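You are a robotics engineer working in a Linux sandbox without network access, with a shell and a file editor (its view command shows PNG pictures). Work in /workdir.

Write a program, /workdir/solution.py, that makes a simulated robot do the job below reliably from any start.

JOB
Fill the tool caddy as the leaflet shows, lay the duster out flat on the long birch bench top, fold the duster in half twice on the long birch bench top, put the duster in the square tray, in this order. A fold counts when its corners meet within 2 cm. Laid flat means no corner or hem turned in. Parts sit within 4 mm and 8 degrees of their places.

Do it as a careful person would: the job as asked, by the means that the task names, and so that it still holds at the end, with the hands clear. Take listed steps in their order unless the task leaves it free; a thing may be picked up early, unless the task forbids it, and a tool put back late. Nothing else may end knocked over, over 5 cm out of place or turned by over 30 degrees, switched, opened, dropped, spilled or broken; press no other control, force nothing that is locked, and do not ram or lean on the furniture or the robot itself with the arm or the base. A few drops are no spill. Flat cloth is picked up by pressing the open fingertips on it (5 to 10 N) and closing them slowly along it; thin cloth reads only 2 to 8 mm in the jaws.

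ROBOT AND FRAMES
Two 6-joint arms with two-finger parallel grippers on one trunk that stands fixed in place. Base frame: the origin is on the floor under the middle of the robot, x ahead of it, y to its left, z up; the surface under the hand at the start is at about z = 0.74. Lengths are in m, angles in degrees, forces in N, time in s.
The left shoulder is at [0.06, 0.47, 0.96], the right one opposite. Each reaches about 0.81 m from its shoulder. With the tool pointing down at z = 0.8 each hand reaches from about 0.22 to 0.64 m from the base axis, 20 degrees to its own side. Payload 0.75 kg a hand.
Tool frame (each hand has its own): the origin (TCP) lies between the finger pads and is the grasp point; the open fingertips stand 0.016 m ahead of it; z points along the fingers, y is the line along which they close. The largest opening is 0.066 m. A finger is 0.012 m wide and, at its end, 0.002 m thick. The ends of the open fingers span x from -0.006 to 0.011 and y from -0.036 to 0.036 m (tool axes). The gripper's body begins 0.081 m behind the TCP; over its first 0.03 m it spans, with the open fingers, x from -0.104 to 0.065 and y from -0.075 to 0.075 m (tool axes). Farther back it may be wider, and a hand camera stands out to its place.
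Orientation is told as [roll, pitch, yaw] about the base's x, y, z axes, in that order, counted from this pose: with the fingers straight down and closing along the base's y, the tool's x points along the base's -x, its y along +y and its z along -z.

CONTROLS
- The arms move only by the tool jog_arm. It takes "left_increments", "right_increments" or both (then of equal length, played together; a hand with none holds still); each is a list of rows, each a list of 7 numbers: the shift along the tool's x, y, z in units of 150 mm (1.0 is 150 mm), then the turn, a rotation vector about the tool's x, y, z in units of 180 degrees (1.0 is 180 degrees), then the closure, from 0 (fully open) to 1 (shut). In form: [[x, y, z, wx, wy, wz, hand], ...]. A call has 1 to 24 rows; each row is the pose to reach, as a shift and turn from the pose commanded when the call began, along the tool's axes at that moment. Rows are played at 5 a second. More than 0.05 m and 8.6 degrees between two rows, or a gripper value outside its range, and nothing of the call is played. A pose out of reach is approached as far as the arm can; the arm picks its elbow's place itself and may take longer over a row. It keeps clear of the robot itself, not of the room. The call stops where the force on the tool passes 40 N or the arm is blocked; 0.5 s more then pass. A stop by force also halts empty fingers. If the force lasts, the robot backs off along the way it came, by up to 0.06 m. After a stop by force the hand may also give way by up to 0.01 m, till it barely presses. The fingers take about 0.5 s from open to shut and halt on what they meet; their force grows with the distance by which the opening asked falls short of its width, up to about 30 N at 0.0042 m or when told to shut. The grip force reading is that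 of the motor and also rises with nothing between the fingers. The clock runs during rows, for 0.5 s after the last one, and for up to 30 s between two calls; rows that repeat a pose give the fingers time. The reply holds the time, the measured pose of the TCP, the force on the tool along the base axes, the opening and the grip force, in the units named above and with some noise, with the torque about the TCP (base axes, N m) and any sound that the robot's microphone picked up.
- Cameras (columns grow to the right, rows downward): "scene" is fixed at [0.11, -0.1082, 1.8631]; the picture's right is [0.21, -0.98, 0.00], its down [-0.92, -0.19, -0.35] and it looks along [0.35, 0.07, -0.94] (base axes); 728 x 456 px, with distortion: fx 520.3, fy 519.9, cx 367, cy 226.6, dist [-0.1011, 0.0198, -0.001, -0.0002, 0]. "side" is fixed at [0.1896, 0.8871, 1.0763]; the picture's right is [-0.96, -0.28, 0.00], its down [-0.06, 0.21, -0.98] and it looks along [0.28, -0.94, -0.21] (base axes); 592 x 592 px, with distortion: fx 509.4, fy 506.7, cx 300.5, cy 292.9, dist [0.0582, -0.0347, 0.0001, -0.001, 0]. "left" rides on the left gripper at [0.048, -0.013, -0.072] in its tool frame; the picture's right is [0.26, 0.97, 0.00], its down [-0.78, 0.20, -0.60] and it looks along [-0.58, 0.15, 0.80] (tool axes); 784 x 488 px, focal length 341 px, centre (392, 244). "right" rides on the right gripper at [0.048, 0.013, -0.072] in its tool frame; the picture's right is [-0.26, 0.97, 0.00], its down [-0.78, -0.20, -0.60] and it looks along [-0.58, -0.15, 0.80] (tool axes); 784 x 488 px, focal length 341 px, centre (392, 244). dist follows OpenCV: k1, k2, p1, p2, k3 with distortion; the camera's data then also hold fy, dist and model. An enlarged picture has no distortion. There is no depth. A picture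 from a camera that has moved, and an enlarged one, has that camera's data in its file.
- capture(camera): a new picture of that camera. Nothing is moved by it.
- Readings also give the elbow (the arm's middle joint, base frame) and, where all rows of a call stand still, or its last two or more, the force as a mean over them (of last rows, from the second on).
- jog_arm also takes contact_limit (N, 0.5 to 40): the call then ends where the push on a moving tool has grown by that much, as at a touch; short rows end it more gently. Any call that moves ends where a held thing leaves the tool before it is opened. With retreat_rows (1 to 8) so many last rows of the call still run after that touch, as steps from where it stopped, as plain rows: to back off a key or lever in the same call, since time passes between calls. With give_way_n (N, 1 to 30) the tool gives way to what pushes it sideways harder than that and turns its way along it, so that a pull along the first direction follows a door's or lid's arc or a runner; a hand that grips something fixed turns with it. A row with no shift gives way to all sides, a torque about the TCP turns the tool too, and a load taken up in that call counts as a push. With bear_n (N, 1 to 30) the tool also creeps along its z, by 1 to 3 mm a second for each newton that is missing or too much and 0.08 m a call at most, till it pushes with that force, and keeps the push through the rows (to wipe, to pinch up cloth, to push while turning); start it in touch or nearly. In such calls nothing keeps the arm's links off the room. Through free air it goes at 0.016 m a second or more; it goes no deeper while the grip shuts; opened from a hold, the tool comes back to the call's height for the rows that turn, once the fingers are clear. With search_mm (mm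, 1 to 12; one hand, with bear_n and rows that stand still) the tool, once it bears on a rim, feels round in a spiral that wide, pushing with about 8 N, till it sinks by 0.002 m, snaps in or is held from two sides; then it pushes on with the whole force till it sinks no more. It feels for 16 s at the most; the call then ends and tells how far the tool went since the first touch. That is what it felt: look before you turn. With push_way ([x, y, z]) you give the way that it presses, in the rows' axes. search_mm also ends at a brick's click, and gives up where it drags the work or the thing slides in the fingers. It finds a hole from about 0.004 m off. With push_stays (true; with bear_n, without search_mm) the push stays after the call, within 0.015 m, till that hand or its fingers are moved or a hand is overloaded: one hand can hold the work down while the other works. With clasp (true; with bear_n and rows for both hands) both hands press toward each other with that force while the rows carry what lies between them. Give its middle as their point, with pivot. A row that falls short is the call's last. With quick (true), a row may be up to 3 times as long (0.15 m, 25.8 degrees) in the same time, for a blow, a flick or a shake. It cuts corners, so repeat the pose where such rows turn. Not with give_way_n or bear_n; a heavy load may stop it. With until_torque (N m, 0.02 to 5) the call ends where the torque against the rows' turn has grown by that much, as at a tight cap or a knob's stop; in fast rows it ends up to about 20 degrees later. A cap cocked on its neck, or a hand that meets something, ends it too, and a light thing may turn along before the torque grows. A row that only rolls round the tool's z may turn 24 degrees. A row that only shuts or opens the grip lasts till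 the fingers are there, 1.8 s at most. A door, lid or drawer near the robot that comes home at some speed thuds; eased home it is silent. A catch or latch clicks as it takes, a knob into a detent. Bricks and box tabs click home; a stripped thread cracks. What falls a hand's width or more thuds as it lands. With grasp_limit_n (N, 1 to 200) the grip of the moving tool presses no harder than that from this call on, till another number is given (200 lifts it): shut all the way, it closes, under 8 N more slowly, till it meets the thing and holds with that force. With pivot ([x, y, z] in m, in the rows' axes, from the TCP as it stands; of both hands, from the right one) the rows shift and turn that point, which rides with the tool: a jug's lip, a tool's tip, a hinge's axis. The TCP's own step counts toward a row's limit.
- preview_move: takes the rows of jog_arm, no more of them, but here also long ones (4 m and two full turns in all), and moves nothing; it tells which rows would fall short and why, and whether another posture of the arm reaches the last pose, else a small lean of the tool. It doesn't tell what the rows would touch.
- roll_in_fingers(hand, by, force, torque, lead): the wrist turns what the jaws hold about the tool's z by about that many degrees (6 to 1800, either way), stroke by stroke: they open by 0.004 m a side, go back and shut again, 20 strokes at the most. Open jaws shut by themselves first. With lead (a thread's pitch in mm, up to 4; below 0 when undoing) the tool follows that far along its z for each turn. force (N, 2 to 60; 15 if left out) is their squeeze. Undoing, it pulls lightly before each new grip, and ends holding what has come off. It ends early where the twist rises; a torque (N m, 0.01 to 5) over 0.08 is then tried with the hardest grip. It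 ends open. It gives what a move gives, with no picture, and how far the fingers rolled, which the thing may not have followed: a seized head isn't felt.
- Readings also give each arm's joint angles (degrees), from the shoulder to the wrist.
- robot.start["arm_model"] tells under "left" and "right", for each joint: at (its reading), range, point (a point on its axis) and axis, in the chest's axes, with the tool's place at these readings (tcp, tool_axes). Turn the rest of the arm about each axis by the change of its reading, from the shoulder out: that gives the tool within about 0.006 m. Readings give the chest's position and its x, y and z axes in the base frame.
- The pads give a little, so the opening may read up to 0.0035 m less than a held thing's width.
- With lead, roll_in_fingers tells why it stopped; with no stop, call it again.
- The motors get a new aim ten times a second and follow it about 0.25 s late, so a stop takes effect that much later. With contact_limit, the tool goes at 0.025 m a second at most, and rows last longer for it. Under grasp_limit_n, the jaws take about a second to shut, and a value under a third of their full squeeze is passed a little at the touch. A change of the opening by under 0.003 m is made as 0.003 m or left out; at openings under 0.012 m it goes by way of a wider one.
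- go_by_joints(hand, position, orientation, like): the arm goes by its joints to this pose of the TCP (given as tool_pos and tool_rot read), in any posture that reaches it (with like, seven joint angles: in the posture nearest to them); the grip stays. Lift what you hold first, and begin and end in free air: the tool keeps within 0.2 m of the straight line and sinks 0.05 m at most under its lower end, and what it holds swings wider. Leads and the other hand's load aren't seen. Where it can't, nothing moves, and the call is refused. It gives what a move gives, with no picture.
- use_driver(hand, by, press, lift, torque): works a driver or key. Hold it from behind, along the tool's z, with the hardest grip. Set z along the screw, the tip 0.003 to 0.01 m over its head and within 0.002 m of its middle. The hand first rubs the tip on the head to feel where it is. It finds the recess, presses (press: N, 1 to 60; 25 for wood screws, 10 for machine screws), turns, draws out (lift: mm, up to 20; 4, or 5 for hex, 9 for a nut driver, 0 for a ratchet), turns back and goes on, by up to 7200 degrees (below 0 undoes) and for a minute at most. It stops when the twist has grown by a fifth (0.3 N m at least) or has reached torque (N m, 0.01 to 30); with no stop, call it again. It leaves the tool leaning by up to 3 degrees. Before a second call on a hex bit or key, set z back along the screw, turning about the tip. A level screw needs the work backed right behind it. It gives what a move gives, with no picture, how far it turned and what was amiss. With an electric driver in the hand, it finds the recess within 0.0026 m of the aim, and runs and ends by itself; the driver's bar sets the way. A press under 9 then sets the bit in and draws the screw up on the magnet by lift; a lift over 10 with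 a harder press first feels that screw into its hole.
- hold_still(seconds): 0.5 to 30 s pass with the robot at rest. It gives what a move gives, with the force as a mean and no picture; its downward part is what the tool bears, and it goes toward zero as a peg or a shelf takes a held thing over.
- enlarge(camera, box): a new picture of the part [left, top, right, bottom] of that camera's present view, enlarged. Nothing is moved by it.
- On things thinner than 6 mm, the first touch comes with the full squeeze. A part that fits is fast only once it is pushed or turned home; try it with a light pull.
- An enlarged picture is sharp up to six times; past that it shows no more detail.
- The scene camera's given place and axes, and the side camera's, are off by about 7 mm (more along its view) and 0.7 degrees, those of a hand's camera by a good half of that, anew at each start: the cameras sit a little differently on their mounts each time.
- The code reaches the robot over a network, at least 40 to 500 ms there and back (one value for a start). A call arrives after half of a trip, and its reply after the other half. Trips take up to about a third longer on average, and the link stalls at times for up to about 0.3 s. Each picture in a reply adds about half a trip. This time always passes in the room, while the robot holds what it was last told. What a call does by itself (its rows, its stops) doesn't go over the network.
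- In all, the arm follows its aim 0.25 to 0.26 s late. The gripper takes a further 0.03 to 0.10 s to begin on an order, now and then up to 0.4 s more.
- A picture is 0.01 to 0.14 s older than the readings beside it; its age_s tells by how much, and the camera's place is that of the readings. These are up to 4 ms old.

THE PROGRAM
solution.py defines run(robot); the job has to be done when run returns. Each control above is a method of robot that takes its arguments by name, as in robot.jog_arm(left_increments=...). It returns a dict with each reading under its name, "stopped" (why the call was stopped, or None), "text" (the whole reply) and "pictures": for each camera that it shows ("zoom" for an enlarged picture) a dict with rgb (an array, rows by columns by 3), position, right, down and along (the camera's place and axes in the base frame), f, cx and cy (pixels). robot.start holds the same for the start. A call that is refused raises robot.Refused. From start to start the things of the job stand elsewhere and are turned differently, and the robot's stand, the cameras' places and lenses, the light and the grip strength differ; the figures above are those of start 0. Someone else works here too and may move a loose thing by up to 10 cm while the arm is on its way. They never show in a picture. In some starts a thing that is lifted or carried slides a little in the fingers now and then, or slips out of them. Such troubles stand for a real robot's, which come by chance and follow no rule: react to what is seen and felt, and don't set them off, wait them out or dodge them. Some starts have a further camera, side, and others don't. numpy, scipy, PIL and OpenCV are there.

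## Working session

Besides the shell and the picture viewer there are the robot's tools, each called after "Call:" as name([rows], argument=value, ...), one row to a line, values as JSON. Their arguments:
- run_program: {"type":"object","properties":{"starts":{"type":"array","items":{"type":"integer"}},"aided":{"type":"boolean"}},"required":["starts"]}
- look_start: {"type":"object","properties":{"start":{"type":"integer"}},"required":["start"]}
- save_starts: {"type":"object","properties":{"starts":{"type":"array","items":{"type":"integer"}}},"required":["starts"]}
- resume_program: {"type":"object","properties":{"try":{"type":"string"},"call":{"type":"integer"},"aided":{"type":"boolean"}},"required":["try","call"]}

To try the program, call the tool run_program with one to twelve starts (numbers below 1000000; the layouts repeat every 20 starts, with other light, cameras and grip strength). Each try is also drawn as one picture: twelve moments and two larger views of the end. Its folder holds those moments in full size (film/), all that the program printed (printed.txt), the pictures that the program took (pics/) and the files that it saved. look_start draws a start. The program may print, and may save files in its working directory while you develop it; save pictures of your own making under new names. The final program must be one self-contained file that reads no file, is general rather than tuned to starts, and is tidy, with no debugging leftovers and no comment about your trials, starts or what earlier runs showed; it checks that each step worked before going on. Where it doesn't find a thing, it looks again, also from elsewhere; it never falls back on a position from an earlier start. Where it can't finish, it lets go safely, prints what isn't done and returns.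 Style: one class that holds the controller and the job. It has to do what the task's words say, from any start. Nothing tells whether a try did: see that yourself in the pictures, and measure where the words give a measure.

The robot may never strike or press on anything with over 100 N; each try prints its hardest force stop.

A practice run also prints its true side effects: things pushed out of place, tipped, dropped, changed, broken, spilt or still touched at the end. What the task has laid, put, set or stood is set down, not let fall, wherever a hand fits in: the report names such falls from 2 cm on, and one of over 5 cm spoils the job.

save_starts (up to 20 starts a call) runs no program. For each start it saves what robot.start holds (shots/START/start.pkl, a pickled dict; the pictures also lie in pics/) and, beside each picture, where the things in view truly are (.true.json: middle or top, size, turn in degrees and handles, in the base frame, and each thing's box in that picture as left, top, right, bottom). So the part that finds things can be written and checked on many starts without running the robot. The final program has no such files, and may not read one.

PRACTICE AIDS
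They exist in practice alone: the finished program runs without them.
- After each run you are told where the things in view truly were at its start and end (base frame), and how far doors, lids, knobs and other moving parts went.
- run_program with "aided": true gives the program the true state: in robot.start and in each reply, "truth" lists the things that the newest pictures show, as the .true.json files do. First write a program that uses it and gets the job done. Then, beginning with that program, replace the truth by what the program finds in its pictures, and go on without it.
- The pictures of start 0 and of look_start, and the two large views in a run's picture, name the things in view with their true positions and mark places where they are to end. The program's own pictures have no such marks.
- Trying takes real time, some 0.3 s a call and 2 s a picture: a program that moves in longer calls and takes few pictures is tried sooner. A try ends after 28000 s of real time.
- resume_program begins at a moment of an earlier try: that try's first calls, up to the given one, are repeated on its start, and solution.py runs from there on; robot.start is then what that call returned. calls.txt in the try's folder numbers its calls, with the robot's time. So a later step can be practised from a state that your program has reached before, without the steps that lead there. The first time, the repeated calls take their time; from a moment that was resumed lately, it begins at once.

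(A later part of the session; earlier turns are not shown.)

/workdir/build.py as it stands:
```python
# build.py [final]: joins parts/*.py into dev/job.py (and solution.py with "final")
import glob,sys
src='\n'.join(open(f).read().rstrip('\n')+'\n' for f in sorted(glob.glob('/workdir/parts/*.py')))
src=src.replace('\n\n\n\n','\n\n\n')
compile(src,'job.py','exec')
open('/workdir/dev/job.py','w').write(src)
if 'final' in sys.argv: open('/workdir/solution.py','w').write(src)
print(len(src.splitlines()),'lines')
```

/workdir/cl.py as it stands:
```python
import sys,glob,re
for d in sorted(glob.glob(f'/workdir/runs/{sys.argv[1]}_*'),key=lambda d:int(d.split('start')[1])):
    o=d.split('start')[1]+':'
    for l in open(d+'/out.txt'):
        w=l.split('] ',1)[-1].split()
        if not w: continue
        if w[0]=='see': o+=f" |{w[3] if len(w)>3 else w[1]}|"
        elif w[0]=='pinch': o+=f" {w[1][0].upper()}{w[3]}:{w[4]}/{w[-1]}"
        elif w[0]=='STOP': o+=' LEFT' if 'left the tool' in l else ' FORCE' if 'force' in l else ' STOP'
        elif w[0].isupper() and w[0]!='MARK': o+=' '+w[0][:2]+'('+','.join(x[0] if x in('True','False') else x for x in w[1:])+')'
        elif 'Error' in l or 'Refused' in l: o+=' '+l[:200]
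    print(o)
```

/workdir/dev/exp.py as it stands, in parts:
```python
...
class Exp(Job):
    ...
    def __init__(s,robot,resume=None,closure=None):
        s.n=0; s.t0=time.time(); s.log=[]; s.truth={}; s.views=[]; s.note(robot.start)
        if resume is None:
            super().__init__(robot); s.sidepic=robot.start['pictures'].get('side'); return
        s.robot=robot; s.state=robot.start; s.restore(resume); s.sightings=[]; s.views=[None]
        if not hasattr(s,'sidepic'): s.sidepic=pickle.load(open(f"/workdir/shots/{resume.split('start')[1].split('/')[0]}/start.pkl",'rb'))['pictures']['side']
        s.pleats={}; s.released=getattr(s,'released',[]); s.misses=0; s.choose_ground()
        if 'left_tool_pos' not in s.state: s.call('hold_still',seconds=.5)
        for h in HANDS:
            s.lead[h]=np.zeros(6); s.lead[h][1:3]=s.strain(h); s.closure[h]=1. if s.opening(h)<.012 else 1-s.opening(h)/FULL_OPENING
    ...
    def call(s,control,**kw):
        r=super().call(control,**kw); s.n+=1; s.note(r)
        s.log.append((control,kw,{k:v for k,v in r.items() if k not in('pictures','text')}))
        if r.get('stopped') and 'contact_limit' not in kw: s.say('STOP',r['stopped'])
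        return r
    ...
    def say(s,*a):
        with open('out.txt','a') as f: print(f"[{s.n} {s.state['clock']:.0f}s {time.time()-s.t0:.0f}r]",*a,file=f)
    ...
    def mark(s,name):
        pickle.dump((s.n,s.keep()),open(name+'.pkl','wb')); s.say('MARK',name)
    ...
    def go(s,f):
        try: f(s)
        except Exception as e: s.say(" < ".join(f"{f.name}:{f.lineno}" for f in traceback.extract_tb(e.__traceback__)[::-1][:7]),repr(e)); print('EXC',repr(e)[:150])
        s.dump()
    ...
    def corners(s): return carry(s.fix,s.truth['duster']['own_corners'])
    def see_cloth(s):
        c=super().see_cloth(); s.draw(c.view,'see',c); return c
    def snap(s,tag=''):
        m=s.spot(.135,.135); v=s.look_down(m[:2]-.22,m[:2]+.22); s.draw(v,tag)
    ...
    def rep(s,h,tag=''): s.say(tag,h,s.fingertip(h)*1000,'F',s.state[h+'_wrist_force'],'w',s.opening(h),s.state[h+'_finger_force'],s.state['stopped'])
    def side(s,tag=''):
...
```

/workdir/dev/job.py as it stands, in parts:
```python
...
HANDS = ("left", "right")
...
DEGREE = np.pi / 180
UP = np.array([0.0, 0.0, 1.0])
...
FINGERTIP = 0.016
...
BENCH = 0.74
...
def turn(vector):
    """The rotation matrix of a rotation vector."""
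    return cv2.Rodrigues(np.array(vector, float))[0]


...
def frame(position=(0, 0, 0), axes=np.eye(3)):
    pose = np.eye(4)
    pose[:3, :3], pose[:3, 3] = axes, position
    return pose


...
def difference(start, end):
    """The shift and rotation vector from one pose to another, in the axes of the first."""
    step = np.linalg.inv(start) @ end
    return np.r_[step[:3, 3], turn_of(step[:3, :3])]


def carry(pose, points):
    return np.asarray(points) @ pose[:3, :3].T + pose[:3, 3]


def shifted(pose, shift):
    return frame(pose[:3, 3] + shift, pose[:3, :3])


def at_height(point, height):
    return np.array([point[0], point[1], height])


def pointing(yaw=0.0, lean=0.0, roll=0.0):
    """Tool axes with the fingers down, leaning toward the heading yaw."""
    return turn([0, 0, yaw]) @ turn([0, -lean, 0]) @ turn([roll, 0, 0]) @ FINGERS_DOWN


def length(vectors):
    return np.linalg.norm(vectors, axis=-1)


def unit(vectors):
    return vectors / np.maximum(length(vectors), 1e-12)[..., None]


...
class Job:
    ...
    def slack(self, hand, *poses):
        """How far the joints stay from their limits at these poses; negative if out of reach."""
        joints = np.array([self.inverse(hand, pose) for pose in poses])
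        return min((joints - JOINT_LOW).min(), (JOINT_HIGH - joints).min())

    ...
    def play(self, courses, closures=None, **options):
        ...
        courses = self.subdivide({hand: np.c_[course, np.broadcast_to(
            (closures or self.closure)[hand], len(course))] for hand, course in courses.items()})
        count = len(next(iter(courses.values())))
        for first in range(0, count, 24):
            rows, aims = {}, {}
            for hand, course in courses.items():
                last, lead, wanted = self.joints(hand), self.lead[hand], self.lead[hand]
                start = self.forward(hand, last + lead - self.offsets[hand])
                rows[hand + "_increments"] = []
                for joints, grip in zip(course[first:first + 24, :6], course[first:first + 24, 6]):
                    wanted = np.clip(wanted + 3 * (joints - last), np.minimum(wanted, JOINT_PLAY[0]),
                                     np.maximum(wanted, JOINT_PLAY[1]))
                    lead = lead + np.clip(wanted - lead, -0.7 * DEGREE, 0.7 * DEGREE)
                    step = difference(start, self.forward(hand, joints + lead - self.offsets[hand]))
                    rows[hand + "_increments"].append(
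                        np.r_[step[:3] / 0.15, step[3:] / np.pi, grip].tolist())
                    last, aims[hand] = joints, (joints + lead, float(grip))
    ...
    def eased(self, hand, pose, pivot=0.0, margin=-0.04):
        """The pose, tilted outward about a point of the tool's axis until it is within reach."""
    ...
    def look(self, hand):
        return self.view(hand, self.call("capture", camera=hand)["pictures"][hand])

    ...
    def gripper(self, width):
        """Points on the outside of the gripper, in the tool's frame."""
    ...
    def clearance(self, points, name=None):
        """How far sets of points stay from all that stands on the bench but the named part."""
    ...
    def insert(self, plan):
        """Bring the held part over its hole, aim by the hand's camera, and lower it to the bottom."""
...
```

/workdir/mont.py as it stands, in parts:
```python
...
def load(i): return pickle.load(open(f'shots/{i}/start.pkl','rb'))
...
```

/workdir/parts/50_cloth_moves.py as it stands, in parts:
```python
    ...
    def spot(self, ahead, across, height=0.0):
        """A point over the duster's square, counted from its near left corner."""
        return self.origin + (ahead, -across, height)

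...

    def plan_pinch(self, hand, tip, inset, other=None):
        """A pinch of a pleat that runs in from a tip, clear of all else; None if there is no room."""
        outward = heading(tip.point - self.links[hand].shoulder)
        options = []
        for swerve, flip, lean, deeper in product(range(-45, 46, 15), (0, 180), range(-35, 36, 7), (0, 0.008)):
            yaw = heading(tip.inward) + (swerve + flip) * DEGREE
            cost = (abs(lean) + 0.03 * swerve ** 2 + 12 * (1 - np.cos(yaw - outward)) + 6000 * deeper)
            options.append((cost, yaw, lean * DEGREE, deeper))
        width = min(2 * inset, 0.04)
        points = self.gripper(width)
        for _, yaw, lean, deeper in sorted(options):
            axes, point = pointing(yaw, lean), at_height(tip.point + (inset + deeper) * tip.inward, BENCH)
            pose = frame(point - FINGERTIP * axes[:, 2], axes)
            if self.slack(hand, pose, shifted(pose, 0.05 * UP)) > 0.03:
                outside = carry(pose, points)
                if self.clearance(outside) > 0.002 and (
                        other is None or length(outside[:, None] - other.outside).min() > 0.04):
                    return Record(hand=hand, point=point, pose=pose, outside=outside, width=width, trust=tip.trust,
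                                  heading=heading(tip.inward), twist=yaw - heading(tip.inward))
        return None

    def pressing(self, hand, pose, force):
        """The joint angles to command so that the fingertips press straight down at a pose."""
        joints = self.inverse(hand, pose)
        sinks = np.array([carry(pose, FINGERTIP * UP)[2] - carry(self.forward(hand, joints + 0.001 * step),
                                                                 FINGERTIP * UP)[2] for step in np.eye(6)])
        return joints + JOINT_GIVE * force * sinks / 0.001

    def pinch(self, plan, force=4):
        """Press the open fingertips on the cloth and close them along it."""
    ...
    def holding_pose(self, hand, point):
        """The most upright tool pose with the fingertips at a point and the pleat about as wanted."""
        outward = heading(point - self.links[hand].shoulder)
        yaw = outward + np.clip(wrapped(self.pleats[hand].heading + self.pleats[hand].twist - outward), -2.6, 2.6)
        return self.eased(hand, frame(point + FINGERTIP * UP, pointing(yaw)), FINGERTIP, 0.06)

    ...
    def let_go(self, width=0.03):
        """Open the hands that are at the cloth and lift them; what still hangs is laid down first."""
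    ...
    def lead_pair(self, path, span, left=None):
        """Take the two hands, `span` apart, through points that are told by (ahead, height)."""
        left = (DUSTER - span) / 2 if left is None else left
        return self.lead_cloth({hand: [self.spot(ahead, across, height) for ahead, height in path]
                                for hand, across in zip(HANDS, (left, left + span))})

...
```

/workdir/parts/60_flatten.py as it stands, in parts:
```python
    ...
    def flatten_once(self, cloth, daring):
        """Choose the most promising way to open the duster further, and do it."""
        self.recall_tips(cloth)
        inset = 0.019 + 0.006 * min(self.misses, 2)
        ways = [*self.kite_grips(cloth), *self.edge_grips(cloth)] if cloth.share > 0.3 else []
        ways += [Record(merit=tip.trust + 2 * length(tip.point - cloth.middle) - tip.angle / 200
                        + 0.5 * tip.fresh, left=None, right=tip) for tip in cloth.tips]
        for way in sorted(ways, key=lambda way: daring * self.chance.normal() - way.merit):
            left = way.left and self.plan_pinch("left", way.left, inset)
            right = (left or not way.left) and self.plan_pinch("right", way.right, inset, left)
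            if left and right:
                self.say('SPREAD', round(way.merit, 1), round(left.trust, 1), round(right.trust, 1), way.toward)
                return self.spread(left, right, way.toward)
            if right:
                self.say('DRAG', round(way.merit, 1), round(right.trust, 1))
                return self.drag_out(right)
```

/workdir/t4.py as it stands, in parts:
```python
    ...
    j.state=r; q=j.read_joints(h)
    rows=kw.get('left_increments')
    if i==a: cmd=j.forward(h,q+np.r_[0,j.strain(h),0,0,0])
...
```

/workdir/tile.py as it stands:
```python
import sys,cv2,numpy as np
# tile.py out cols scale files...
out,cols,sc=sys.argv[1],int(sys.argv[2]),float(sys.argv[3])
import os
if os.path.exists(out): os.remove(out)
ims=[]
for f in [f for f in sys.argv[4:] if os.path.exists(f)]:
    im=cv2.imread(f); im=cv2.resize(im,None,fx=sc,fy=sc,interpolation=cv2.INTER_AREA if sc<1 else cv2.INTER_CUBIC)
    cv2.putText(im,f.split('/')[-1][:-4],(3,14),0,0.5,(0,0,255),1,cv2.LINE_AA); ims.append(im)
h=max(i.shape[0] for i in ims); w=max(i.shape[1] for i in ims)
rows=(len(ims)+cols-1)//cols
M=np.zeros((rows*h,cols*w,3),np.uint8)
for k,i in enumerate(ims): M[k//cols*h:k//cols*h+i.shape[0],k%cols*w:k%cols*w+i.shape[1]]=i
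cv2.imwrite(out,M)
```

Call:
run_program(starts=[0,4,7,9,13,19], aided=true)

```text
start 0: the program ran to its end; ended at 400 s after 153 calls; force stops 0; side effects: none; picture: runs/022_start0/film.png
truly, at the start (base frame, m): parts tube middle [0.394, 0.044, 0.783], turned 16.0 degrees; parts tube middle [0.456, 0.061, 0.783], turned 40.0 degrees; parts tube middle [0.456, 0.205, 0.783], turned 17.0 degrees; parts tube middle [0.387, 0.169, 0.783], turned -112.0 degrees; gear oil dropper middle [0.342, 0.16, 0.789], turned -168.0 degrees; round pin punch middle [0.43, 0.13, 0.791], turned -90.0 degrees; duster middle [0.494, -0.188, 0.756], its own corners [[0.578, -0.139, 0.741], [0.59, -0.223, 0.748], [0.405, -0.196, 0.741], [0.432, -0.128, 0.741]], 27% lying open; long birch bench top top [0.67, -0.16, 0.74], turned -90.0 degrees; square tray top [0.413, -0.469, 0.744], turned -93.0 degrees; tool caddy middle [0.535, 0.13, 0.766], turned -90.0 degrees; caddy board middle [0.45, 0.13, 0.744], turned -90.0 degrees
truly, at the end (base frame, m): parts tube middle [0.394, 0.044, 0.783], turned 16.0 degrees; parts tube middle [0.456, 0.061, 0.783], turned 40.0 degrees; parts tube middle [0.456, 0.205, 0.783], turned 17.0 degrees; parts tube middle [0.387, 0.169, 0.783], turned -112.0 degrees; gear oil dropper middle [0.342, 0.16, 0.789], turned -168.0 degrees; round pin punch middle [0.43, 0.13, 0.791], turned -90.0 degrees; duster middle [0.441, -0.168, 0.749], its own corners [[0.288, -0.046, 0.741], [0.472, -0.172, 0.741], [0.581, -0.303, 0.747], [0.434, -0.173, 0.744]], 45% lying open; long birch bench top top [0.67, -0.16, 0.74], turned -90.0 degrees; square tray top [0.413, -0.469, 0.744], turned -93.0 degrees

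start 4: the program ran to its end; ended at 444 s after 165 calls; force stops 0; side effects: none; picture: runs/022_start4/film.png
truly, at the start (base frame, m): parts tube middle [0.405, 0.023, 0.783], turned -36.0 degrees; parts tube middle [0.351, 0.062, 0.783], turned 54.0 degrees; parts tube middle [0.3, 0.126, 0.783], turned -140.0 degrees; parts tube middle [0.406, 0.171, 0.783], turned -21.0 degrees; gear oil dropper middle [0.312, 0.194, 0.789], turned 117.0 degrees; round pin punch middle [0.38, 0.13, 0.791], turned -90.0 degrees; duster middle [0.465, -0.205, 0.756], its own corners [[0.542, -0.164, 0.741], [0.552, -0.248, 0.743], [0.377, -0.19, 0.741], [0.427, -0.111, 0.741]], 26% lying open; long birch bench top top [0.62, -0.16, 0.74], turned -90.0 degrees; square tray top [0.38, -0.457, 0.744], turned -95.0 degrees; caddy board middle [0.4, 0.13, 0.744], turned -90.0 degrees; tool caddy middle [0.485, 0.13, 0.766], turned -90.0 degrees
truly, at the end (base frame, m): parts tube middle [0.404, 0.022, 0.783], turned -34.0 degrees; parts tube middle [0.351, 0.062, 0.783], turned 54.0 degrees; parts tube middle [0.3, 0.126, 0.783], turned -141.0 degrees; parts tube middle [0.406, 0.171, 0.783], turned -21.0 degrees; gear oil dropper middle [0.312, 0.194, 0.789], turned 117.0 degrees; round pin punch middle [0.38, 0.13, 0.791], turned -90.0 degrees; duster middle [0.364, -0.128, 0.749], its own corners [[0.284, -0.114, 0.741], [0.301, -0.108, 0.742], [0.445, -0.182, 0.743], [0.522, -0.144, 0.741]], 38% lying open; long birch bench top top [0.62, -0.16, 0.74], turned -90.0 degrees; square tray top [0.38, -0.457, 0.744], turned -95.0 degrees; caddy board middle [0.4, 0.13, 0.744], turned -90.0 degrees

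start 7: the program ran to its end; ended at 436 s after 176 calls; force stops 0; side effects: none; picture: runs/022_start7/film.png
truly, at the start (base frame, m): parts tube middle [0.443, 0.181, 0.783], turned -153.0 degrees; parts tube middle [0.352, 0.246, 0.783], turned -158.0 degrees; parts tube middle [0.395, 0.219, 0.783], turned -91.0 degrees; parts tube middle [0.331, 0.319, 0.783], turned -7.0 degrees; gear oil dropper middle [0.426, 0.307, 0.789], turned 170.0 degrees; round pin punch middle [0.43, 0.23, 0.791], turned -90.0 degrees; duster middle [0.395, -0.046, 0.755], its own corners [[0.454, 0.007, 0.741], [0.491, -0.063, 0.749], [0.304, -0.065, 0.741], [0.346, 0.037, 0.741]], 27% lying open; long birch bench top top [0.67, -0.06, 0.74], turned -90.0 degrees; square tray top [0.403, -0.341, 0.744], turned -84.0 degrees; caddy board middle [0.45, 0.23, 0.744], turned -90.0 degrees; tool caddy middle [0.535, 0.23, 0.766], turned -90.0 degrees; square tray middle [0.403, -0.341, 0.752], turned -84.0 degrees
truly, at the end (base frame, m): parts tube middle [0.443, 0.181, 0.783], turned -153.0 degrees; parts tube middle [0.352, 0.246, 0.783], turned -158.0 degrees; parts tube middle [0.395, 0.219, 0.783], turned -91.0 degrees; parts tube middle [0.331, 0.319, 0.783], turned -7.0 degrees; gear oil dropper middle [0.426, 0.307, 0.789], turned 170.0 degrees; round pin punch middle [0.43, 0.23, 0.791], turned -90.0 degrees; duster middle [0.458, -0.054, 0.753], its own corners [[0.51, 0.019, 0.741], [0.458, 0.078, 0.741], [0.48, -0.09, 0.75], [0.431, -0.166, 0.741]], 27% lying open; long birch bench top top [0.67, -0.06, 0.74], turned -90.0 degrees; square tray top [0.403, -0.341, 0.744], turned -84.0 degrees; square tray middle [0.403, -0.341, 0.752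], turned -84.0 degrees

start 9: the program ran to its end; ended at 390 s after 148 calls; force stops 0; side effects: none; picture: runs/022_start9/film.png
truly, at the start (base frame, m): parts tube middle [0.403, 0.04, 0.783], turned 117.0 degrees; parts tube middle [0.352, -0.028, 0.783], turned 76.0 degrees; parts tube middle [0.428, 0.165, 0.783], turned -90.0 degrees; parts tube middle [0.362, 0.103, 0.783], turned -80.0 degrees; gear oil dropper middle [0.345, 0.16, 0.789], turned -90.0 degrees; round pin punch middle [0.43, 0.08, 0.791], turned -90.0 degrees; duster middle [0.467, -0.222, 0.756], its own corners [[0.545, -0.196, 0.741], [0.555, -0.277, 0.752], [0.388, -0.206, 0.741], [0.409, -0.164, 0.742]], 24% lying open; long birch bench top top [0.67, -0.21, 0.74], turned -90.0 degrees; square tray top [0.421, -0.509, 0.744], turned -84.0 degrees; caddy board middle [0.45, 0.08, 0.744], turned -90.0 degrees; tool caddy middle [0.535, 0.08, 0.766], turned -90.0 degrees
truly, at the end (base frame, m): parts tube middle [0.403, 0.04, 0.783], turned 117.0 degrees; parts tube middle [0.352, -0.028, 0.783], turned 78.0 degrees; parts tube middle [0.428, 0.165, 0.783], turned -90.0 degrees; parts tube middle [0.362, 0.103, 0.783], turned -80.0 degrees; gear oil dropper middle [0.345, 0.16, 0.789], turned -90.0 degrees; round pin punch middle [0.43, 0.08, 0.791], turned -90.0 degrees; duster middle [0.465, -0.174, 0.747], its own corners [[0.652, -0.15, 0.765], [0.485, -0.264, 0.741], [0.271, -0.116, 0.763], [0.49, -0.277, 0.741]], 46% lying open; long birch bench top top [0.67, -0.21, 0.74], turned -90.0 degrees; square tray top [0.421, -0.509, 0.744], turned -84.0 degrees

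start 13: the program ran to its end; ended at 529 s after 189 calls; force stops 0; side effects: none; picture: runs/022_start13/film.png
truly, at the start (base frame, m): parts tube middle [0.44, 0.104, 0.783], turned -70.0 degrees; parts tube middle [0.365, 0.061, 0.783], turned -9.0 degrees; parts tube middle [0.455, 0.221, 0.783], turned 105.0 degrees; parts tube middle [0.365, 0.106, 0.783], turned 90.0 degrees; gear oil dropper middle [0.34, 0.234, 0.789], turned 2.0 degrees; round pin punch middle [0.43, 0.18, 0.791], turned -90.0 degrees; duster middle [0.424, -0.133, 0.758], its own corners [[0.506, -0.075, 0.741], [0.517, -0.162, 0.748], [0.333, -0.16, 0.743], [0.399, -0.049, 0.741]], 27% lying open; long birch bench top top [0.67, -0.11, 0.74], turned -90.0 degrees; square tray top [0.425, -0.406, 0.744], turned -85.0 degrees; caddy board middle [0.45, 0.18, 0.744], turned -90.0 degrees; tool caddy middle [0.535, 0.18, 0.766], turned -90.0 degrees; square tray middle [0.425, -0.406, 0.752], turned -85.0 degrees
truly, at the end (base frame, m): parts tube middle [0.44, 0.106, 0.783], turned -70.0 degrees; parts tube middle [0.402, 0.106, 0.762], turned -40.0 degrees; parts tube middle [0.455, 0.223, 0.783], turned 105.0 degrees; parts tube middle [0.365, 0.109, 0.783], turned 91.0 degrees; gear oil dropper middle [0.34, 0.236, 0.789], turned 2.0 degrees; round pin punch middle [0.43, 0.182, 0.791], turned -90.0 degrees; duster middle [0.46, -0.087, 0.749], its own corners [[0.468, -0.252, 0.742], [0.374, -0.145, 0.743], [0.505, -0.004, 0.748], [0.482, 0.003, 0.776]], 32% lying open; long birch bench top top [0.67, -0.11, 0.74], turned -90.0 degrees; square tray top [0.425, -0.406, 0.744], turned -85.0 degrees

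start 19: the program ran to its end; ended at 518 s after 162 calls; force stops 0; side effects: none; picture: runs/022_start19/film.png
truly, at the start (base frame, m): parts tube middle [0.397, 0.016, 0.783], turned 26.0 degrees; parts tube middle [0.404, 0.069, 0.783], turned -34.0 degrees; parts tube middle [0.395, 0.198, 0.783], turned 137.0 degrees; parts tube middle [0.321, 0.124, 0.783], turned 44.0 degrees; gear oil dropper middle [0.309, 0.176, 0.789], turned -42.0 degrees; round pin punch middle [0.38, 0.13, 0.791], turned -90.0 degrees; duster middle [0.441, -0.182, 0.757], its own corners [[0.494, -0.121, 0.741], [0.535, -0.186, 0.743], [0.351, -0.224, 0.741], [0.398, -0.108, 0.741]], 27% lying open; long birch bench top top [0.62, -0.16, 0.74], turned -90.0 degrees; square tray top [0.373, -0.478, 0.744], turned -92.0 degrees; caddy board middle [0.4, 0.13, 0.744], turned -90.0 degrees; tool caddy middle [0.485, 0.13, 0.766], turned -90.0 degrees
truly, at the end (base frame, m): parts tube middle [0.397, 0.016, 0.783], turned 26.0 degrees; parts tube middle [0.404, 0.069, 0.783], turned -34.0 degrees; parts tube middle [0.395, 0.198, 0.783], turned 137.0 degrees; parts tube middle [0.321, 0.124, 0.783], turned 44.0 degrees; gear oil dropper middle [0.309, 0.176, 0.789], turned -42.0 degrees; round pin punch middle [0.38, 0.13, 0.791], turned -90.0 degrees; duster middle [0.419, -0.149, 0.752], its own corners [[0.228, -0.066, 0.748], [0.431, -0.173, 0.741], [0.535, -0.289, 0.753], [0.403, -0.156, 0.745]], 33% lying open; long birch bench top top [0.62, -0.16, 0.74], turned -90.0 degrees; square tray top [0.373, -0.478, 0.744], turned -92.0 degrees; caddy board middle [0.4, 0.13, 0.744], turned -90.0 degrees
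```

```bash
cd /workdir && python cl.py 022 && python grid.py 022 0.55 see
```

```text
0: |0.27| DR(1.2,1.0) R3:21/3.2 |0.28| DR(1.3,1.0) R0:27/1.8 |0.41| DR(1.4,1.0) R0:31/1.8 |0.38| SP(1.8,1.0,0.0,T) LEFT L0:33/2.0 R1:67/1.8 |0.48| SP(2.4,1.0,0.4,F) L0:16/2.2 R1:26/2.2 |0.46| SP(2.1,1.0,1.0,T) LEFT L0:21/2.0 R2:29/1.8 |0.36| DR(1.3,1.0) R0:22/2.4 |0.45|
4: |0.26| DR(1.2,0.9) R2:23/2.0 |0.41| SP(2.1,0.9,0.3,T) L2:11/2.3 R1:8/1.7 LEFT |0.3| DR(1.2,0.9) R2:20/3.6 |0.46| SP(2.1,0.9,0.2,T) L2:20/2.0 R1:22/1.8 |0.6| SP(2.3,1.0,0.9,F) L3:42/0.0 |0.59| SP(1.7,0.7,0.9,F) L3:28/3.2 R0:6/1.8 |0.3| DR(1.3,1.0) R0:70/1.6 |0.38|
7: |0.27| DR(0.9,0.6) R2:26/1.5 |0.44| SP(1.3,0.6,0.7,T) L2:33/1.9 R1:29/0.0 |0.46| SP(1.7,0.6,0.9,T) L2:9/2.6 R1:25/3.1 |0.69| DR(1.0,0.9) R1:16/1.5 |0.51| SP(1.7,0.9,0.0,T) L1:17/1.7 LEFT R2:73/2.4 |0.59| SP(1.7,0.9,0.2,F) L1:14/1.7 R2:28/2.2 |0.34| SP(1.7,0.9,0.1,F) L1:16/6.5 R2:31/2.0 |0.27|
9: |0.24| DR(0.6,0.4) R3:8/10.1 |0.39| SP(1.7,0.4,1.0,F) L2:69/4.3 R0:90/2.0 |0.29| DR(1.1,0.8) R2:19/2.0 |0.34| SP(1.5,0.8,0.3,F) LEFT L2:34/2.3 R0:27/1.6 |0.27| DR(0.9,0.8) R2:36/9.7 |0.4| DR(1.2,0.9) R0:27/2.3 |0.42| DR(1.3,0.8) R2:28/11.3 |0.46|
13: |0.27| DR(1.0,0.7) R2:41/1.5 |0.59| SP(1.7,0.7,0.0,T) L2:28/2.2 R1:24/2.5 |0.77| SP(1.8,0.0,0.9,F) L3:7/4.5 R0:17/1.8 |0.48| SP(2.7,0.8,0.8,T) L2:17/1.8 R1:19/1.0 |0.94| SP(2.8,0.8,1.0,F) L3:32/2.0 R0:15/1.5 |0.42| SP(2.5,0.1,1.0,T) L2:18/1.8 R1:14/1.5 |0.67| SP(2.0,0.0,0.9,F) L3:21/8.5 R0:17/2.0 |0.32|
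19: |0.27| DR(0.8,0.5) R2:36/1.7 |0.32| DR(1.1,0.7) R0:31/7.5 |0.31| DR(1.0,0.7) R2:25/2.0 |0.4| SP(1.7,0.7,0.0,T) L2:20/2.0 R3:3/2.0 STOP STOP STOP |0.24| DR(0.6,0.0) R0:22/2.0 |0.44| SP(1.7,0.7,0.0,T) LEFT L0:30/1.7 R3:26/1.7 LEFT |0.23| DR(1.0,0.7) R0:23/1.7 |0.33|
(1458, 1720, 3)
```

View /workdir/v/a.png

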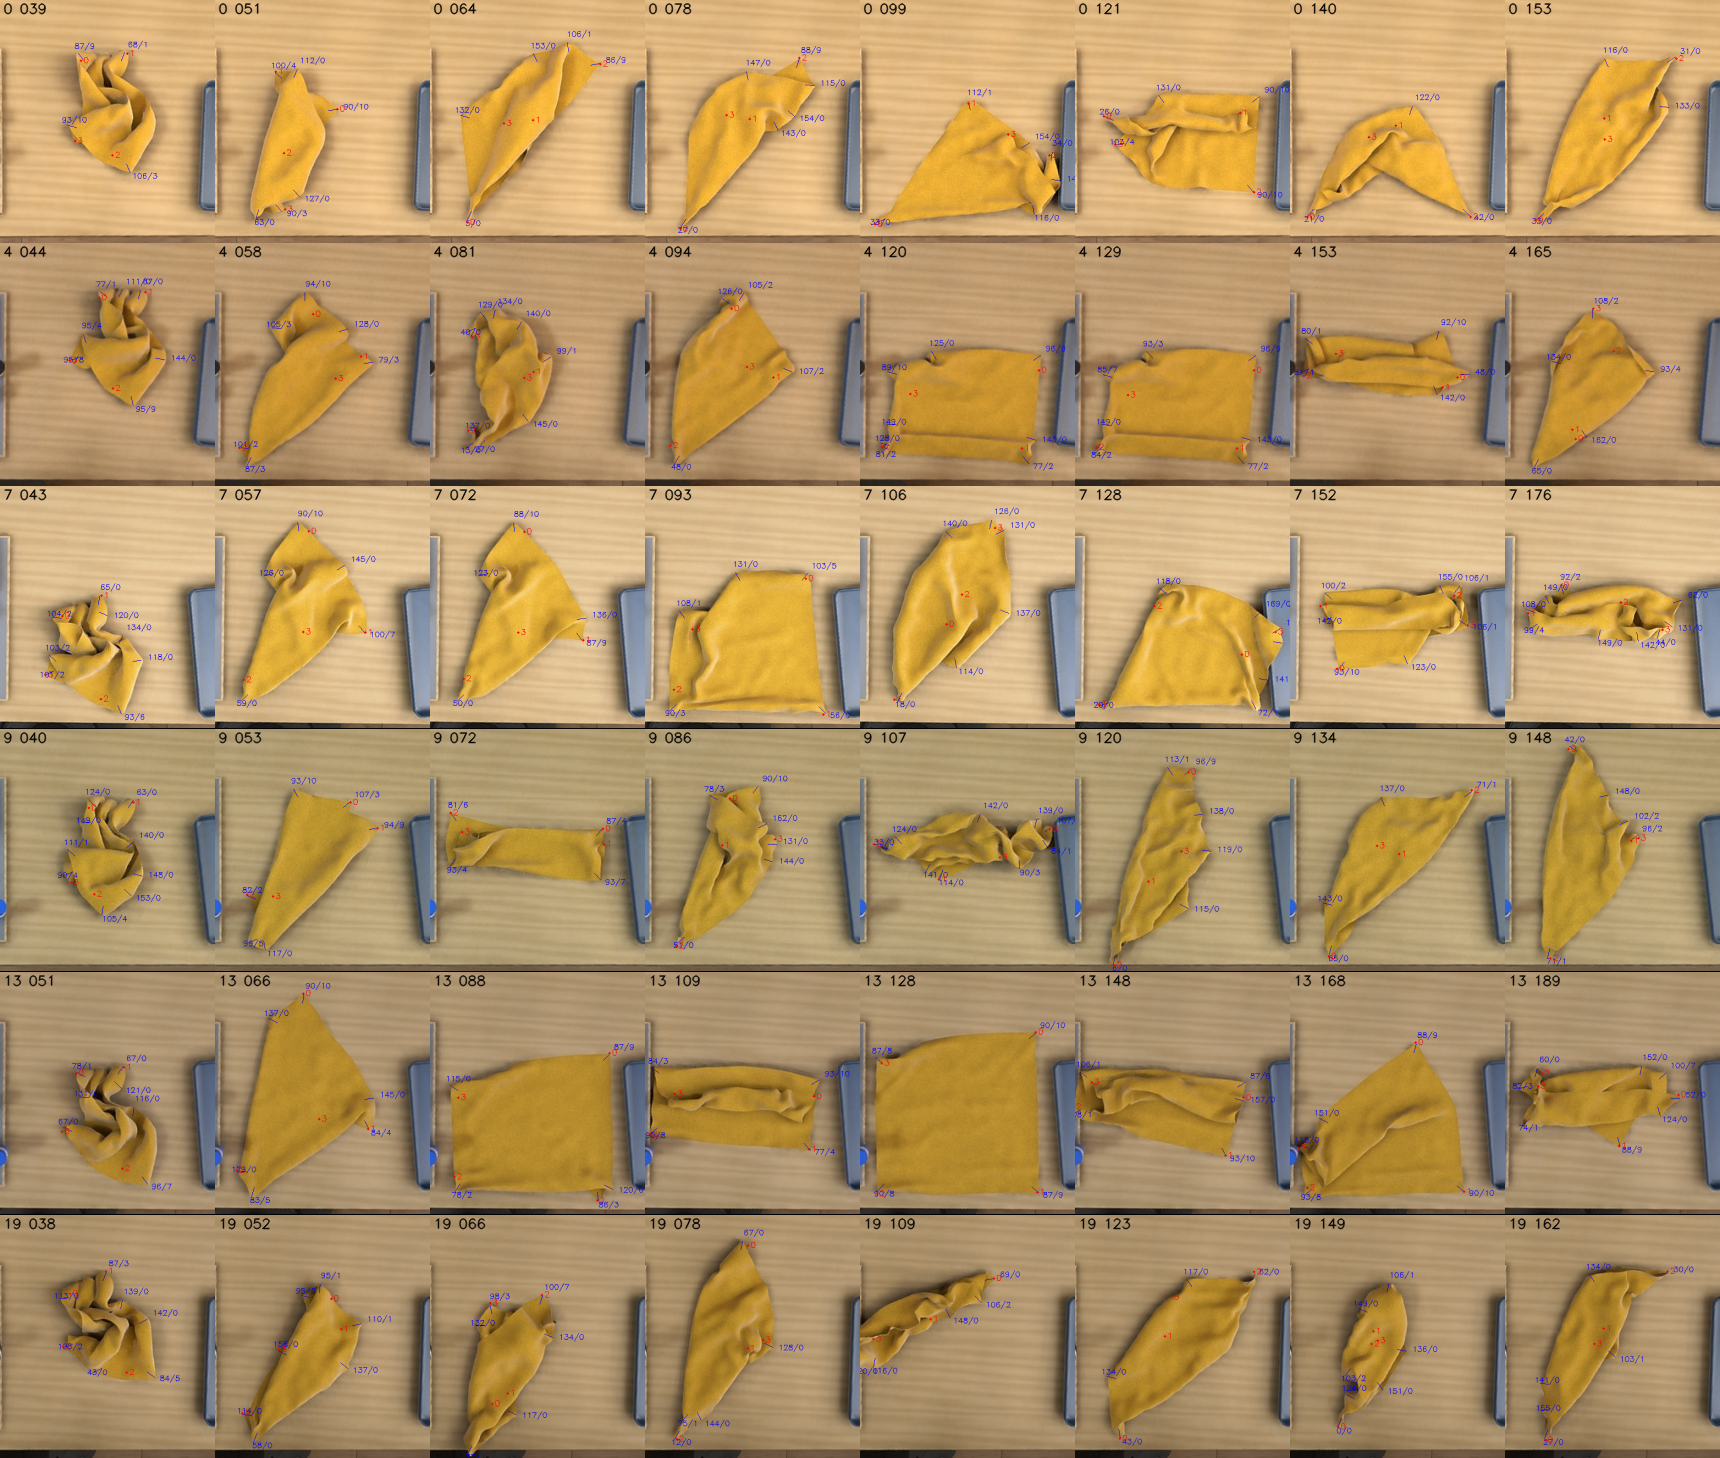

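```bash
cd /workdir && which gcc cc clang g++ tcc; python -c "import numba" ; grep MARK runs/022_start13/out.txt; sed -n 125,131p runs/022_start13/calls.txt | cut -c1-200; ls runs/022_start13 | head -40; python - <<'E'
import pickle
for k in (13,):
    st=pickle.load(open(f'/workdir/shots/{k}/start.pkl','rb')); print(st['pictures'].keys())
E
grep -n "see\|pinch\|stretch" runs/022_start13/out.txt | cut -c1-220
```

```text
[50 99s 101r] MARK cal
[51 99s 103r] MARK it0
[66 151s 194r] MARK it1
[88 219s 362r] MARK it2
[109 285s 530r] MARK it3
[128 342s 670r] MARK it4
[148 405s 816r] MARK it5
[168 462s 996r] MARK it6
[189 528s 1138r] MARK it7
125 335.3 s jog_arm
126 337.5 s jog_arm
127 341.9 s jog_arm
128 342.3 s enlarge
129 348.9 s jog_arm
130 351.1 s jog_arm
131 357.7 s jog_arm
cal.pkl
calls.txt
film
film.png
it0.pkl
it1.pkl
it2.pkl
it3.pkl
it4.pkl
it5.pkl
it6.pkl
it7.pkl
log.pkl
out.txt
pics
printed.txt
s051_see.png
s066_see.png
s088_see.png
s109_see.png
s128_see.png
s148_see.png
s168_see.png
s189_see.png
solution.py
dict_keys(['scene', 'right', 'left', 'side'])
3:[51 99s 103r] see 0.24 open 0.27 top 0.809 [[215, 110, 1], [225, 197, 8], [41, 193, 3], [108, 83, 1]]
6:[57 119s 131r] pinch right corner 2 41 lean 0 w 1.5
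7:[66 151s 194r] see 0.57 open 0.59 top 0.764 [[360, 132, 1], [114, 249, 1], [39, 10, 1], [132, 160, 1]]
10:[70 170s 231r] pinch left corner 2 28 lean 0 w 2.2
11:[76 190s 283r] pinch right corner 1 24 lean 0 w 2.5
12:[79 198s 305r] stretch 0.23 0.231
13:[80 199s 308r] stretch 0.242 0.24
14:[81 200s 311r] stretch 0.254 0.252
15:[82 201s 314r] stretch 0.265 0.259
16:[88 219s 362r] see 0.75 open 0.77 top 0.771 [[251, 297, 1], [-16, 275, 5], [27, 15, 3], [171, 22, 1]]
19:[93 240s 400r] pinch left corner 3 7 lean 21 w 4.5
20:[98 256s 456r] pinch right corner 0 17 lean 0 w 1.8
21:[101 264s 483r] stretch 0.255 0.251
22:[102 265s 486r] stretch 0.265 0.267
23:[109 285s 530r] see 0.46 open 0.48 top 0.773 [[173, 279, 8], [77, 270, 10], [104, -20, 1], [178, 26, 3]]
26:[113 300s 557r] pinch left corner 2 17 lean 0 w 1.8
27:[118 315s 605r] pinch right corner 1 19 lean 0 w 1.0
28:[121 323s 627r] stretch 0.256 0.255
29:[122 324s 631r] stretch 0.265 0.268
30:[128 342s 670r] see 0.92 open 0.94 top 0.765 [[290, 290, 1], [-1, 293, 4], [-4, 2, 1], [234, 11, 1]]
33:[132 359s 693r] pinch left corner 3 32 lean 35 w 2.0
34:[137 375s 735r] pinch right corner 0 15 lean 0 w 1.5
35:[140 384s 763r] stretch 0.257 0.257
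36:[141 385s 767r] stretch 0.265 0.265
37:[148 405s 816r] see 0.4 open 0.42 top 0.775 [[171, 278, 6], [66, 245, 4], [153, -32, 10], [199, 2, 14]]
40:[152 420s 855r] pinch left corner 2 18 lean 0 w 1.8
41:[157 434s 919r] pinch right corner 1 14 lean 7 w 1.5
42:[160 442s 946r] stretch 0.243 0.245
43:[161 443s 950r] stretch 0.255 0.255
44:[162 444s 953r] stretch 0.265 0.259
45:[168 462s 996r] see 0.65 open 0.67 top 0.768 [[270, 199, 1], [0, 287, 1], [7, 2, 1], [80, -14, 15]]
48:[173 478s 1025r] pinch left corner 3 21 lean 0 w 8.5
49:[178 498s 1084r] pinch right corner 0 17 lean 0 w 2.0
50:[181 506s 1103r] stretch 0.249 0.245
51:[182 507s 1106r] stretch 0.261 0.257
52:[189 528s 1138r] see 0.3 open 0.32 top 0.778 [[176, 287, 2], [82, 179, 3], [215, 39, 8], [192, 32, 36]]which: no gcc in (/usr/local/sbin:/usr/local/bin:/usr/sbin:/usr/bin:/sbin:/bin)
which: no cc in (/usr/local/sbin:/usr/local/bin:/usr/sbin:/usr/bin:/sbin:/bin)
which: no clang in (/usr/local/sbin:/usr/local/bin:/usr/sbin:/usr/bin:/sbin:/bin)
which: no g++ in (/usr/local/sbin:/usr/local/bin:/usr/sbin:/usr/bin:/sbin:/bin)
which: no tcc in (/usr/local/sbin:/usr/local/bin:/usr/sbin:/usr/bin:/sbin:/bin)
Traceback (most recent call last):
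  File "<string>", line 1, in <module>
    import numba
ModuleNotFoundError: No module named 'numba'
```

```bash
cd /workdir && rm -f v/a.png; ls runs/022_start13/pics | tail -12; python tile.py v/a.png 3 1.0 runs/022_start13/s088_see.png runs/022_start13/s109_see.png runs/022_start13/s128_see.png
```

```text
114_zoom.json
114_zoom.png
140_zoom.json
140_zoom.png
162_zoom.json
162_zoom.png
185_zoom.json
185_zoom.png
207_zoom.json
207_zoom.png
230_zoom.json
230_zoom.png
```

View /workdir/v/a.png

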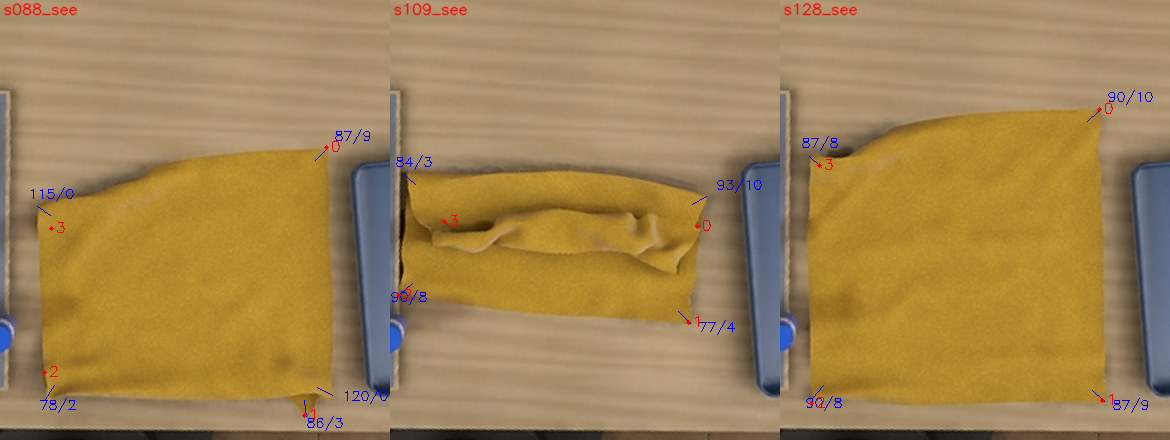

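```bash
cd /workdir && python - <<'E'
import re
p='parts/50_cloth_moves.py'; t=open(p).read()
a=t.index('    def plan_pinch'); b=t.index('    def pressing')
t=t[:a]+'''    def plan_pinch(self, hand, point, along, width, other=None, swerve=45, tilt=0):
        """A pinch of a pleat with about the heading `along`, clear of all else; None if there is no room."""
        outward = heading(point - self.links[hand].shoulder)
        options = [(abs(lean) + 0.03 * twist ** 2 + 12 * (1 - np.cos(along + (twist + flip) * DEGREE - outward)),
                    (twist + flip) * DEGREE, lean * DEGREE)
                   for twist, flip, lean in product(range(-swerve, swerve + 1, 15), (0, 180), range(-35, 36, 7))]
        points, point = self.gripper(width), at_height(point, BENCH)
        for _, twist, lean in sorted(options):
            axes = pointing(along + twist, lean)
            pose = frame(point - FINGERTIP * axes[:, 2], axes)
            if self.slack(hand, pose, shifted(pose, 0.05 * UP)) > 0.03:
                outside = carry(pose, points)
                if self.clearance(outside) > 0.002 and (
                        other is None or length(outside[:, None] - other.outside).min() > 0.04):
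                    return Record(hand=hand, point=point, pose=pose, outside=outside, width=width, trust=0.0,
                                  heading=along, twist=twist, tilt=np.zeros(3))
        return None

    def plan_tip(self, hand, tip, inset, other=None):
        """A pinch that runs in from a tip."""
        for depth in (inset, inset + 0.008):
            plan = self.plan_pinch(hand, tip.point + depth * tip.inward, heading(tip.inward), min(2 * inset, 0.04), other)
            if plan:
                plan.trust = tip.trust
                return plan
        return None

'''+t[b:]
t=t.replace('''        return self.eased(hand, frame(point + FINGERTIP * UP, pointing(yaw)), FINGERTIP, 0.06)''','''        axes = turn(self.pleats[hand].tilt) @ pointing(yaw)
        return self.eased(hand, frame(point - FINGERTIP * axes[:, 2], axes), FINGERTIP, 0.06)''')
open(p,'w').write(t)
p='parts/60_flatten.py'; t=open(p).read(); t=t.replace('self.plan_pinch(','self.plan_tip('); open(p,'w').write(t)
E
python build.py
cat > solution.py <<'E'
import sys; sys.path.insert(0,'/workdir/dev')
from exp import *
def near(s):
    C=s.corners(); C=C[np.argsort(C[:,0])[:2]]; return C[np.argsort(-C[:,1])]
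def hem(s,a,b,inset,width,side=.014):
    u=unit(at_height(b-a,0)); n=np.cross(UP,u)
    L=s.plan_pinch('left',a+side*u+inset*n,heading(u),width,swerve=0); R=s.plan_pinch('right',b-side*u+inset*n,heading(u),width,L,swerve=0)
    ok=s.pinch(L) and s.pinch(R); s.say('twist',L.twist,R.twist); return ok
def lays(s):
    s.sides=True; s.see_cloth()
    if hem(s,*near(s),.012,.036):
        s.hand('left'); 
        s.lead_pair([(.02,.1),(.12,.34)],.265); s.side('hang')
        s.lead_pair([(.36,.30)],.265); s.side('far'); s.rep('left'); s.rep('right')
        s.lead_pair([(.30,.27)],.265); s.side('brush')
        s.lead_pair([(.22,.22),(.02,.05),(.0,.012)],.265); s.side('down')
    s.let_go(); s.see_cloth(); s.mark('a')
    if hem(s,*near(s),.012,.036):
        s.lead_pair([(.02,.1),(.0,.34)],.265); s.call('hold_still',seconds=1.)
        path=[(.03,.33),(.14,.32),(.27,.31),(.33,.31),(.33,.30),(.27,.25),(.19,.18),(.11,.11),(.05,.06)]
        rows={}
        for h,y in zip(HANDS,(.0175,.2825)):
            P=s.pose(h); rows[h+'_increments']=[]
            for a,z in path:
                d=difference(P,s.holding_pose(h,s.spot(a,y,z))); rows[h+'_increments'].append([*map(float,np.r_[d[:3]/.15,d[3:]/np.pi]),1.])
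        s.say(np.array(rows['left_increments'])[:,3:6]*180)
        try: s.call('jog_arm',quick=True,**rows)
        except Exception as e: s.say(e)
        s.side('flung'); s.lead_pair([(.0,.012)],.265)
    s.let_go(); s.see_cloth(); s.mark('b')
def fold(s):
    s.sides=True; s.see_cloth()
    if hem(s,*near(s),.012,.036):
        s.lead_pair([(.01,.03),(-.02,.1),(-.02,.16)],.268); s.side('slid'); s.snap('slid'); s.hand('right')
        C=s.corners(); far=np.sort(C[:,0])[-1]-s.origin[0]
        s.lead_pair([(.04,.145),(.10,.10),(far-.03,.05),(far-.012,.012)],.268); s.side('down'); s.rep('left'); s.rep('right')
    s.let_go(); s.see_cloth(); s.mark('f1')
class E(Exp):
    def hand(s,h):
        v=s.look(h); cv2.imwrite(f's{s.n:03d}_hand.png',cv2.resize(v.rgb,None,fx=.6,fy=.6,interpolation=cv2.INTER_AREA)[:,:,::-1])
def run(robot):
    s=E(robot,'/workdir/runs/022_start13/it4.pkl'); s.go(fold if robot.start['clock']>342.1 else lays)
E
```

```text
1280 lines
```

Call:
resume_program(try="runs/022_start13", call=128, aided=true)

```text
start 13: the program ran to its end; ended at 411 s after 22 calls; force stops 0; side effects: none; picture: runs/023_start13/film.png
truly, at the start (base frame, m): parts tube middle [0.44, 0.104, 0.783], turned -70.0 degrees; parts tube middle [0.365, 0.061, 0.783], turned -9.0 degrees; parts tube middle [0.455, 0.221, 0.783], turned 105.0 degrees; parts tube middle [0.365, 0.106, 0.783], turned 90.0 degrees; gear oil dropper middle [0.34, 0.234, 0.789], turned 2.0 degrees; round pin punch middle [0.43, 0.18, 0.791], turned -90.0 degrees; duster middle [0.424, -0.133, 0.758], its own corners [[0.506, -0.075, 0.741], [0.517, -0.162, 0.748], [0.333, -0.16, 0.743], [0.399, -0.049, 0.741]], 27% lying open; long birch bench top top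 [0.67, -0.11, 0.74], turned -90.0 degrees; square tray top [0.425, -0.406, 0.744], turned -85.0 degrees; caddy board middle [0.45, 0.18, 0.744], turned -90.0 degrees; tool caddy middle [0.535, 0.18, 0.766], turned -90.0 degrees; square tray middle [0.425, -0.406, 0.752], turned -85.0 degrees
truly, at the end (base frame, m): parts tube middle [0.44, 0.104, 0.783], turned -70.0 degrees; parts tube middle [0.366, 0.06, 0.783], turned -10.0 degrees; parts tube middle [0.455, 0.221, 0.783], turned 105.0 degrees; parts tube middle [0.365, 0.106, 0.783], turned 90.0 degrees; gear oil dropper middle [0.34, 0.234, 0.789], turned 2.0 degrees; round pin punch middle [0.43, 0.18, 0.791], turned -90.0 degrees; duster middle [0.381, -0.121, 0.744], its own corners [[0.421, -0.276, 0.741], [0.441, -0.26, 0.746], [0.457, 0.025, 0.753], [0.436, 0.013, 0.741]], 47% lying open; long birch bench top top [0.67, -0.11, 0.74], turned -90.0 degrees; square tray top [0.425, -0.406, 0.744], turned -85.0 degrees
```

Call:
resume_program(try="runs/022_start13", call=127, aided=true)

```text
start 13: the program ran to its end; ended at 439 s after 30 calls; force stops 0; side effects: duster is still touched; picture: runs/024_start13/film.png
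truly, at the start (base frame, m): parts tube middle [0.44, 0.104, 0.783], turned -70.0 degrees; parts tube middle [0.365, 0.061, 0.783], turned -9.0 degrees; parts tube middle [0.455, 0.221, 0.783], turned 105.0 degrees; parts tube middle [0.365, 0.106, 0.783], turned 90.0 degrees; gear oil dropper middle [0.34, 0.234, 0.789], turned 2.0 degrees; round pin punch middle [0.43, 0.18, 0.791], turned -90.0 degrees; duster middle [0.424, -0.133, 0.758], its own corners [[0.506, -0.075, 0.741], [0.517, -0.162, 0.748], [0.333, -0.16, 0.743], [0.399, -0.049, 0.741]], 27% lying open; long birch bench top top [0.67, -0.11, 0.74], turned -90.0 degrees; square tray top [0.425, -0.406, 0.744], turned -85.0 degrees; caddy board middle [0.45, 0.18, 0.744], turned -90.0 degrees; tool caddy middle [0.535, 0.18, 0.766], turned -90.0 degrees; square tray middle [0.425, -0.406, 0.752], turned -85.0 degrees
truly, at the end (base frame, m): parts tube middle [0.44, 0.104, 0.783], turned -70.0 degrees; parts tube middle [0.366, 0.06, 0.783], turned -10.0 degrees; parts tube middle [0.455, 0.221, 0.783], turned 105.0 degrees; parts tube middle [0.365, 0.106, 0.783], turned 90.0 degrees; gear oil dropper middle [0.34, 0.234, 0.789], turned 2.0 degrees; round pin punch middle [0.43, 0.18, 0.791], turned -90.0 degrees; duster middle [0.405, -0.122, 0.742], its own corners [[0.543, -0.28, 0.741], [0.255, -0.259, 0.747], [0.292, 0.031, 0.741], [0.549, 0.01, 0.741]], 96% lying open; long birch bench top top [0.67, -0.11, 0.74], turned -90.0 degrees; square tray top [0.425, -0.406, 0.744], turned -85.0 degrees; caddy board middle [0.45, 0.18, 0.744], turned -90.0 degrees; tool caddy middle [0.535, 0.18, 0.766], turned -90.0 degrees; square tray middle [0.425, -0.406, 0.752], turned -85.0 degrees
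EXC AttributeError("'NoneType' object has no attribute 'hand'")
```

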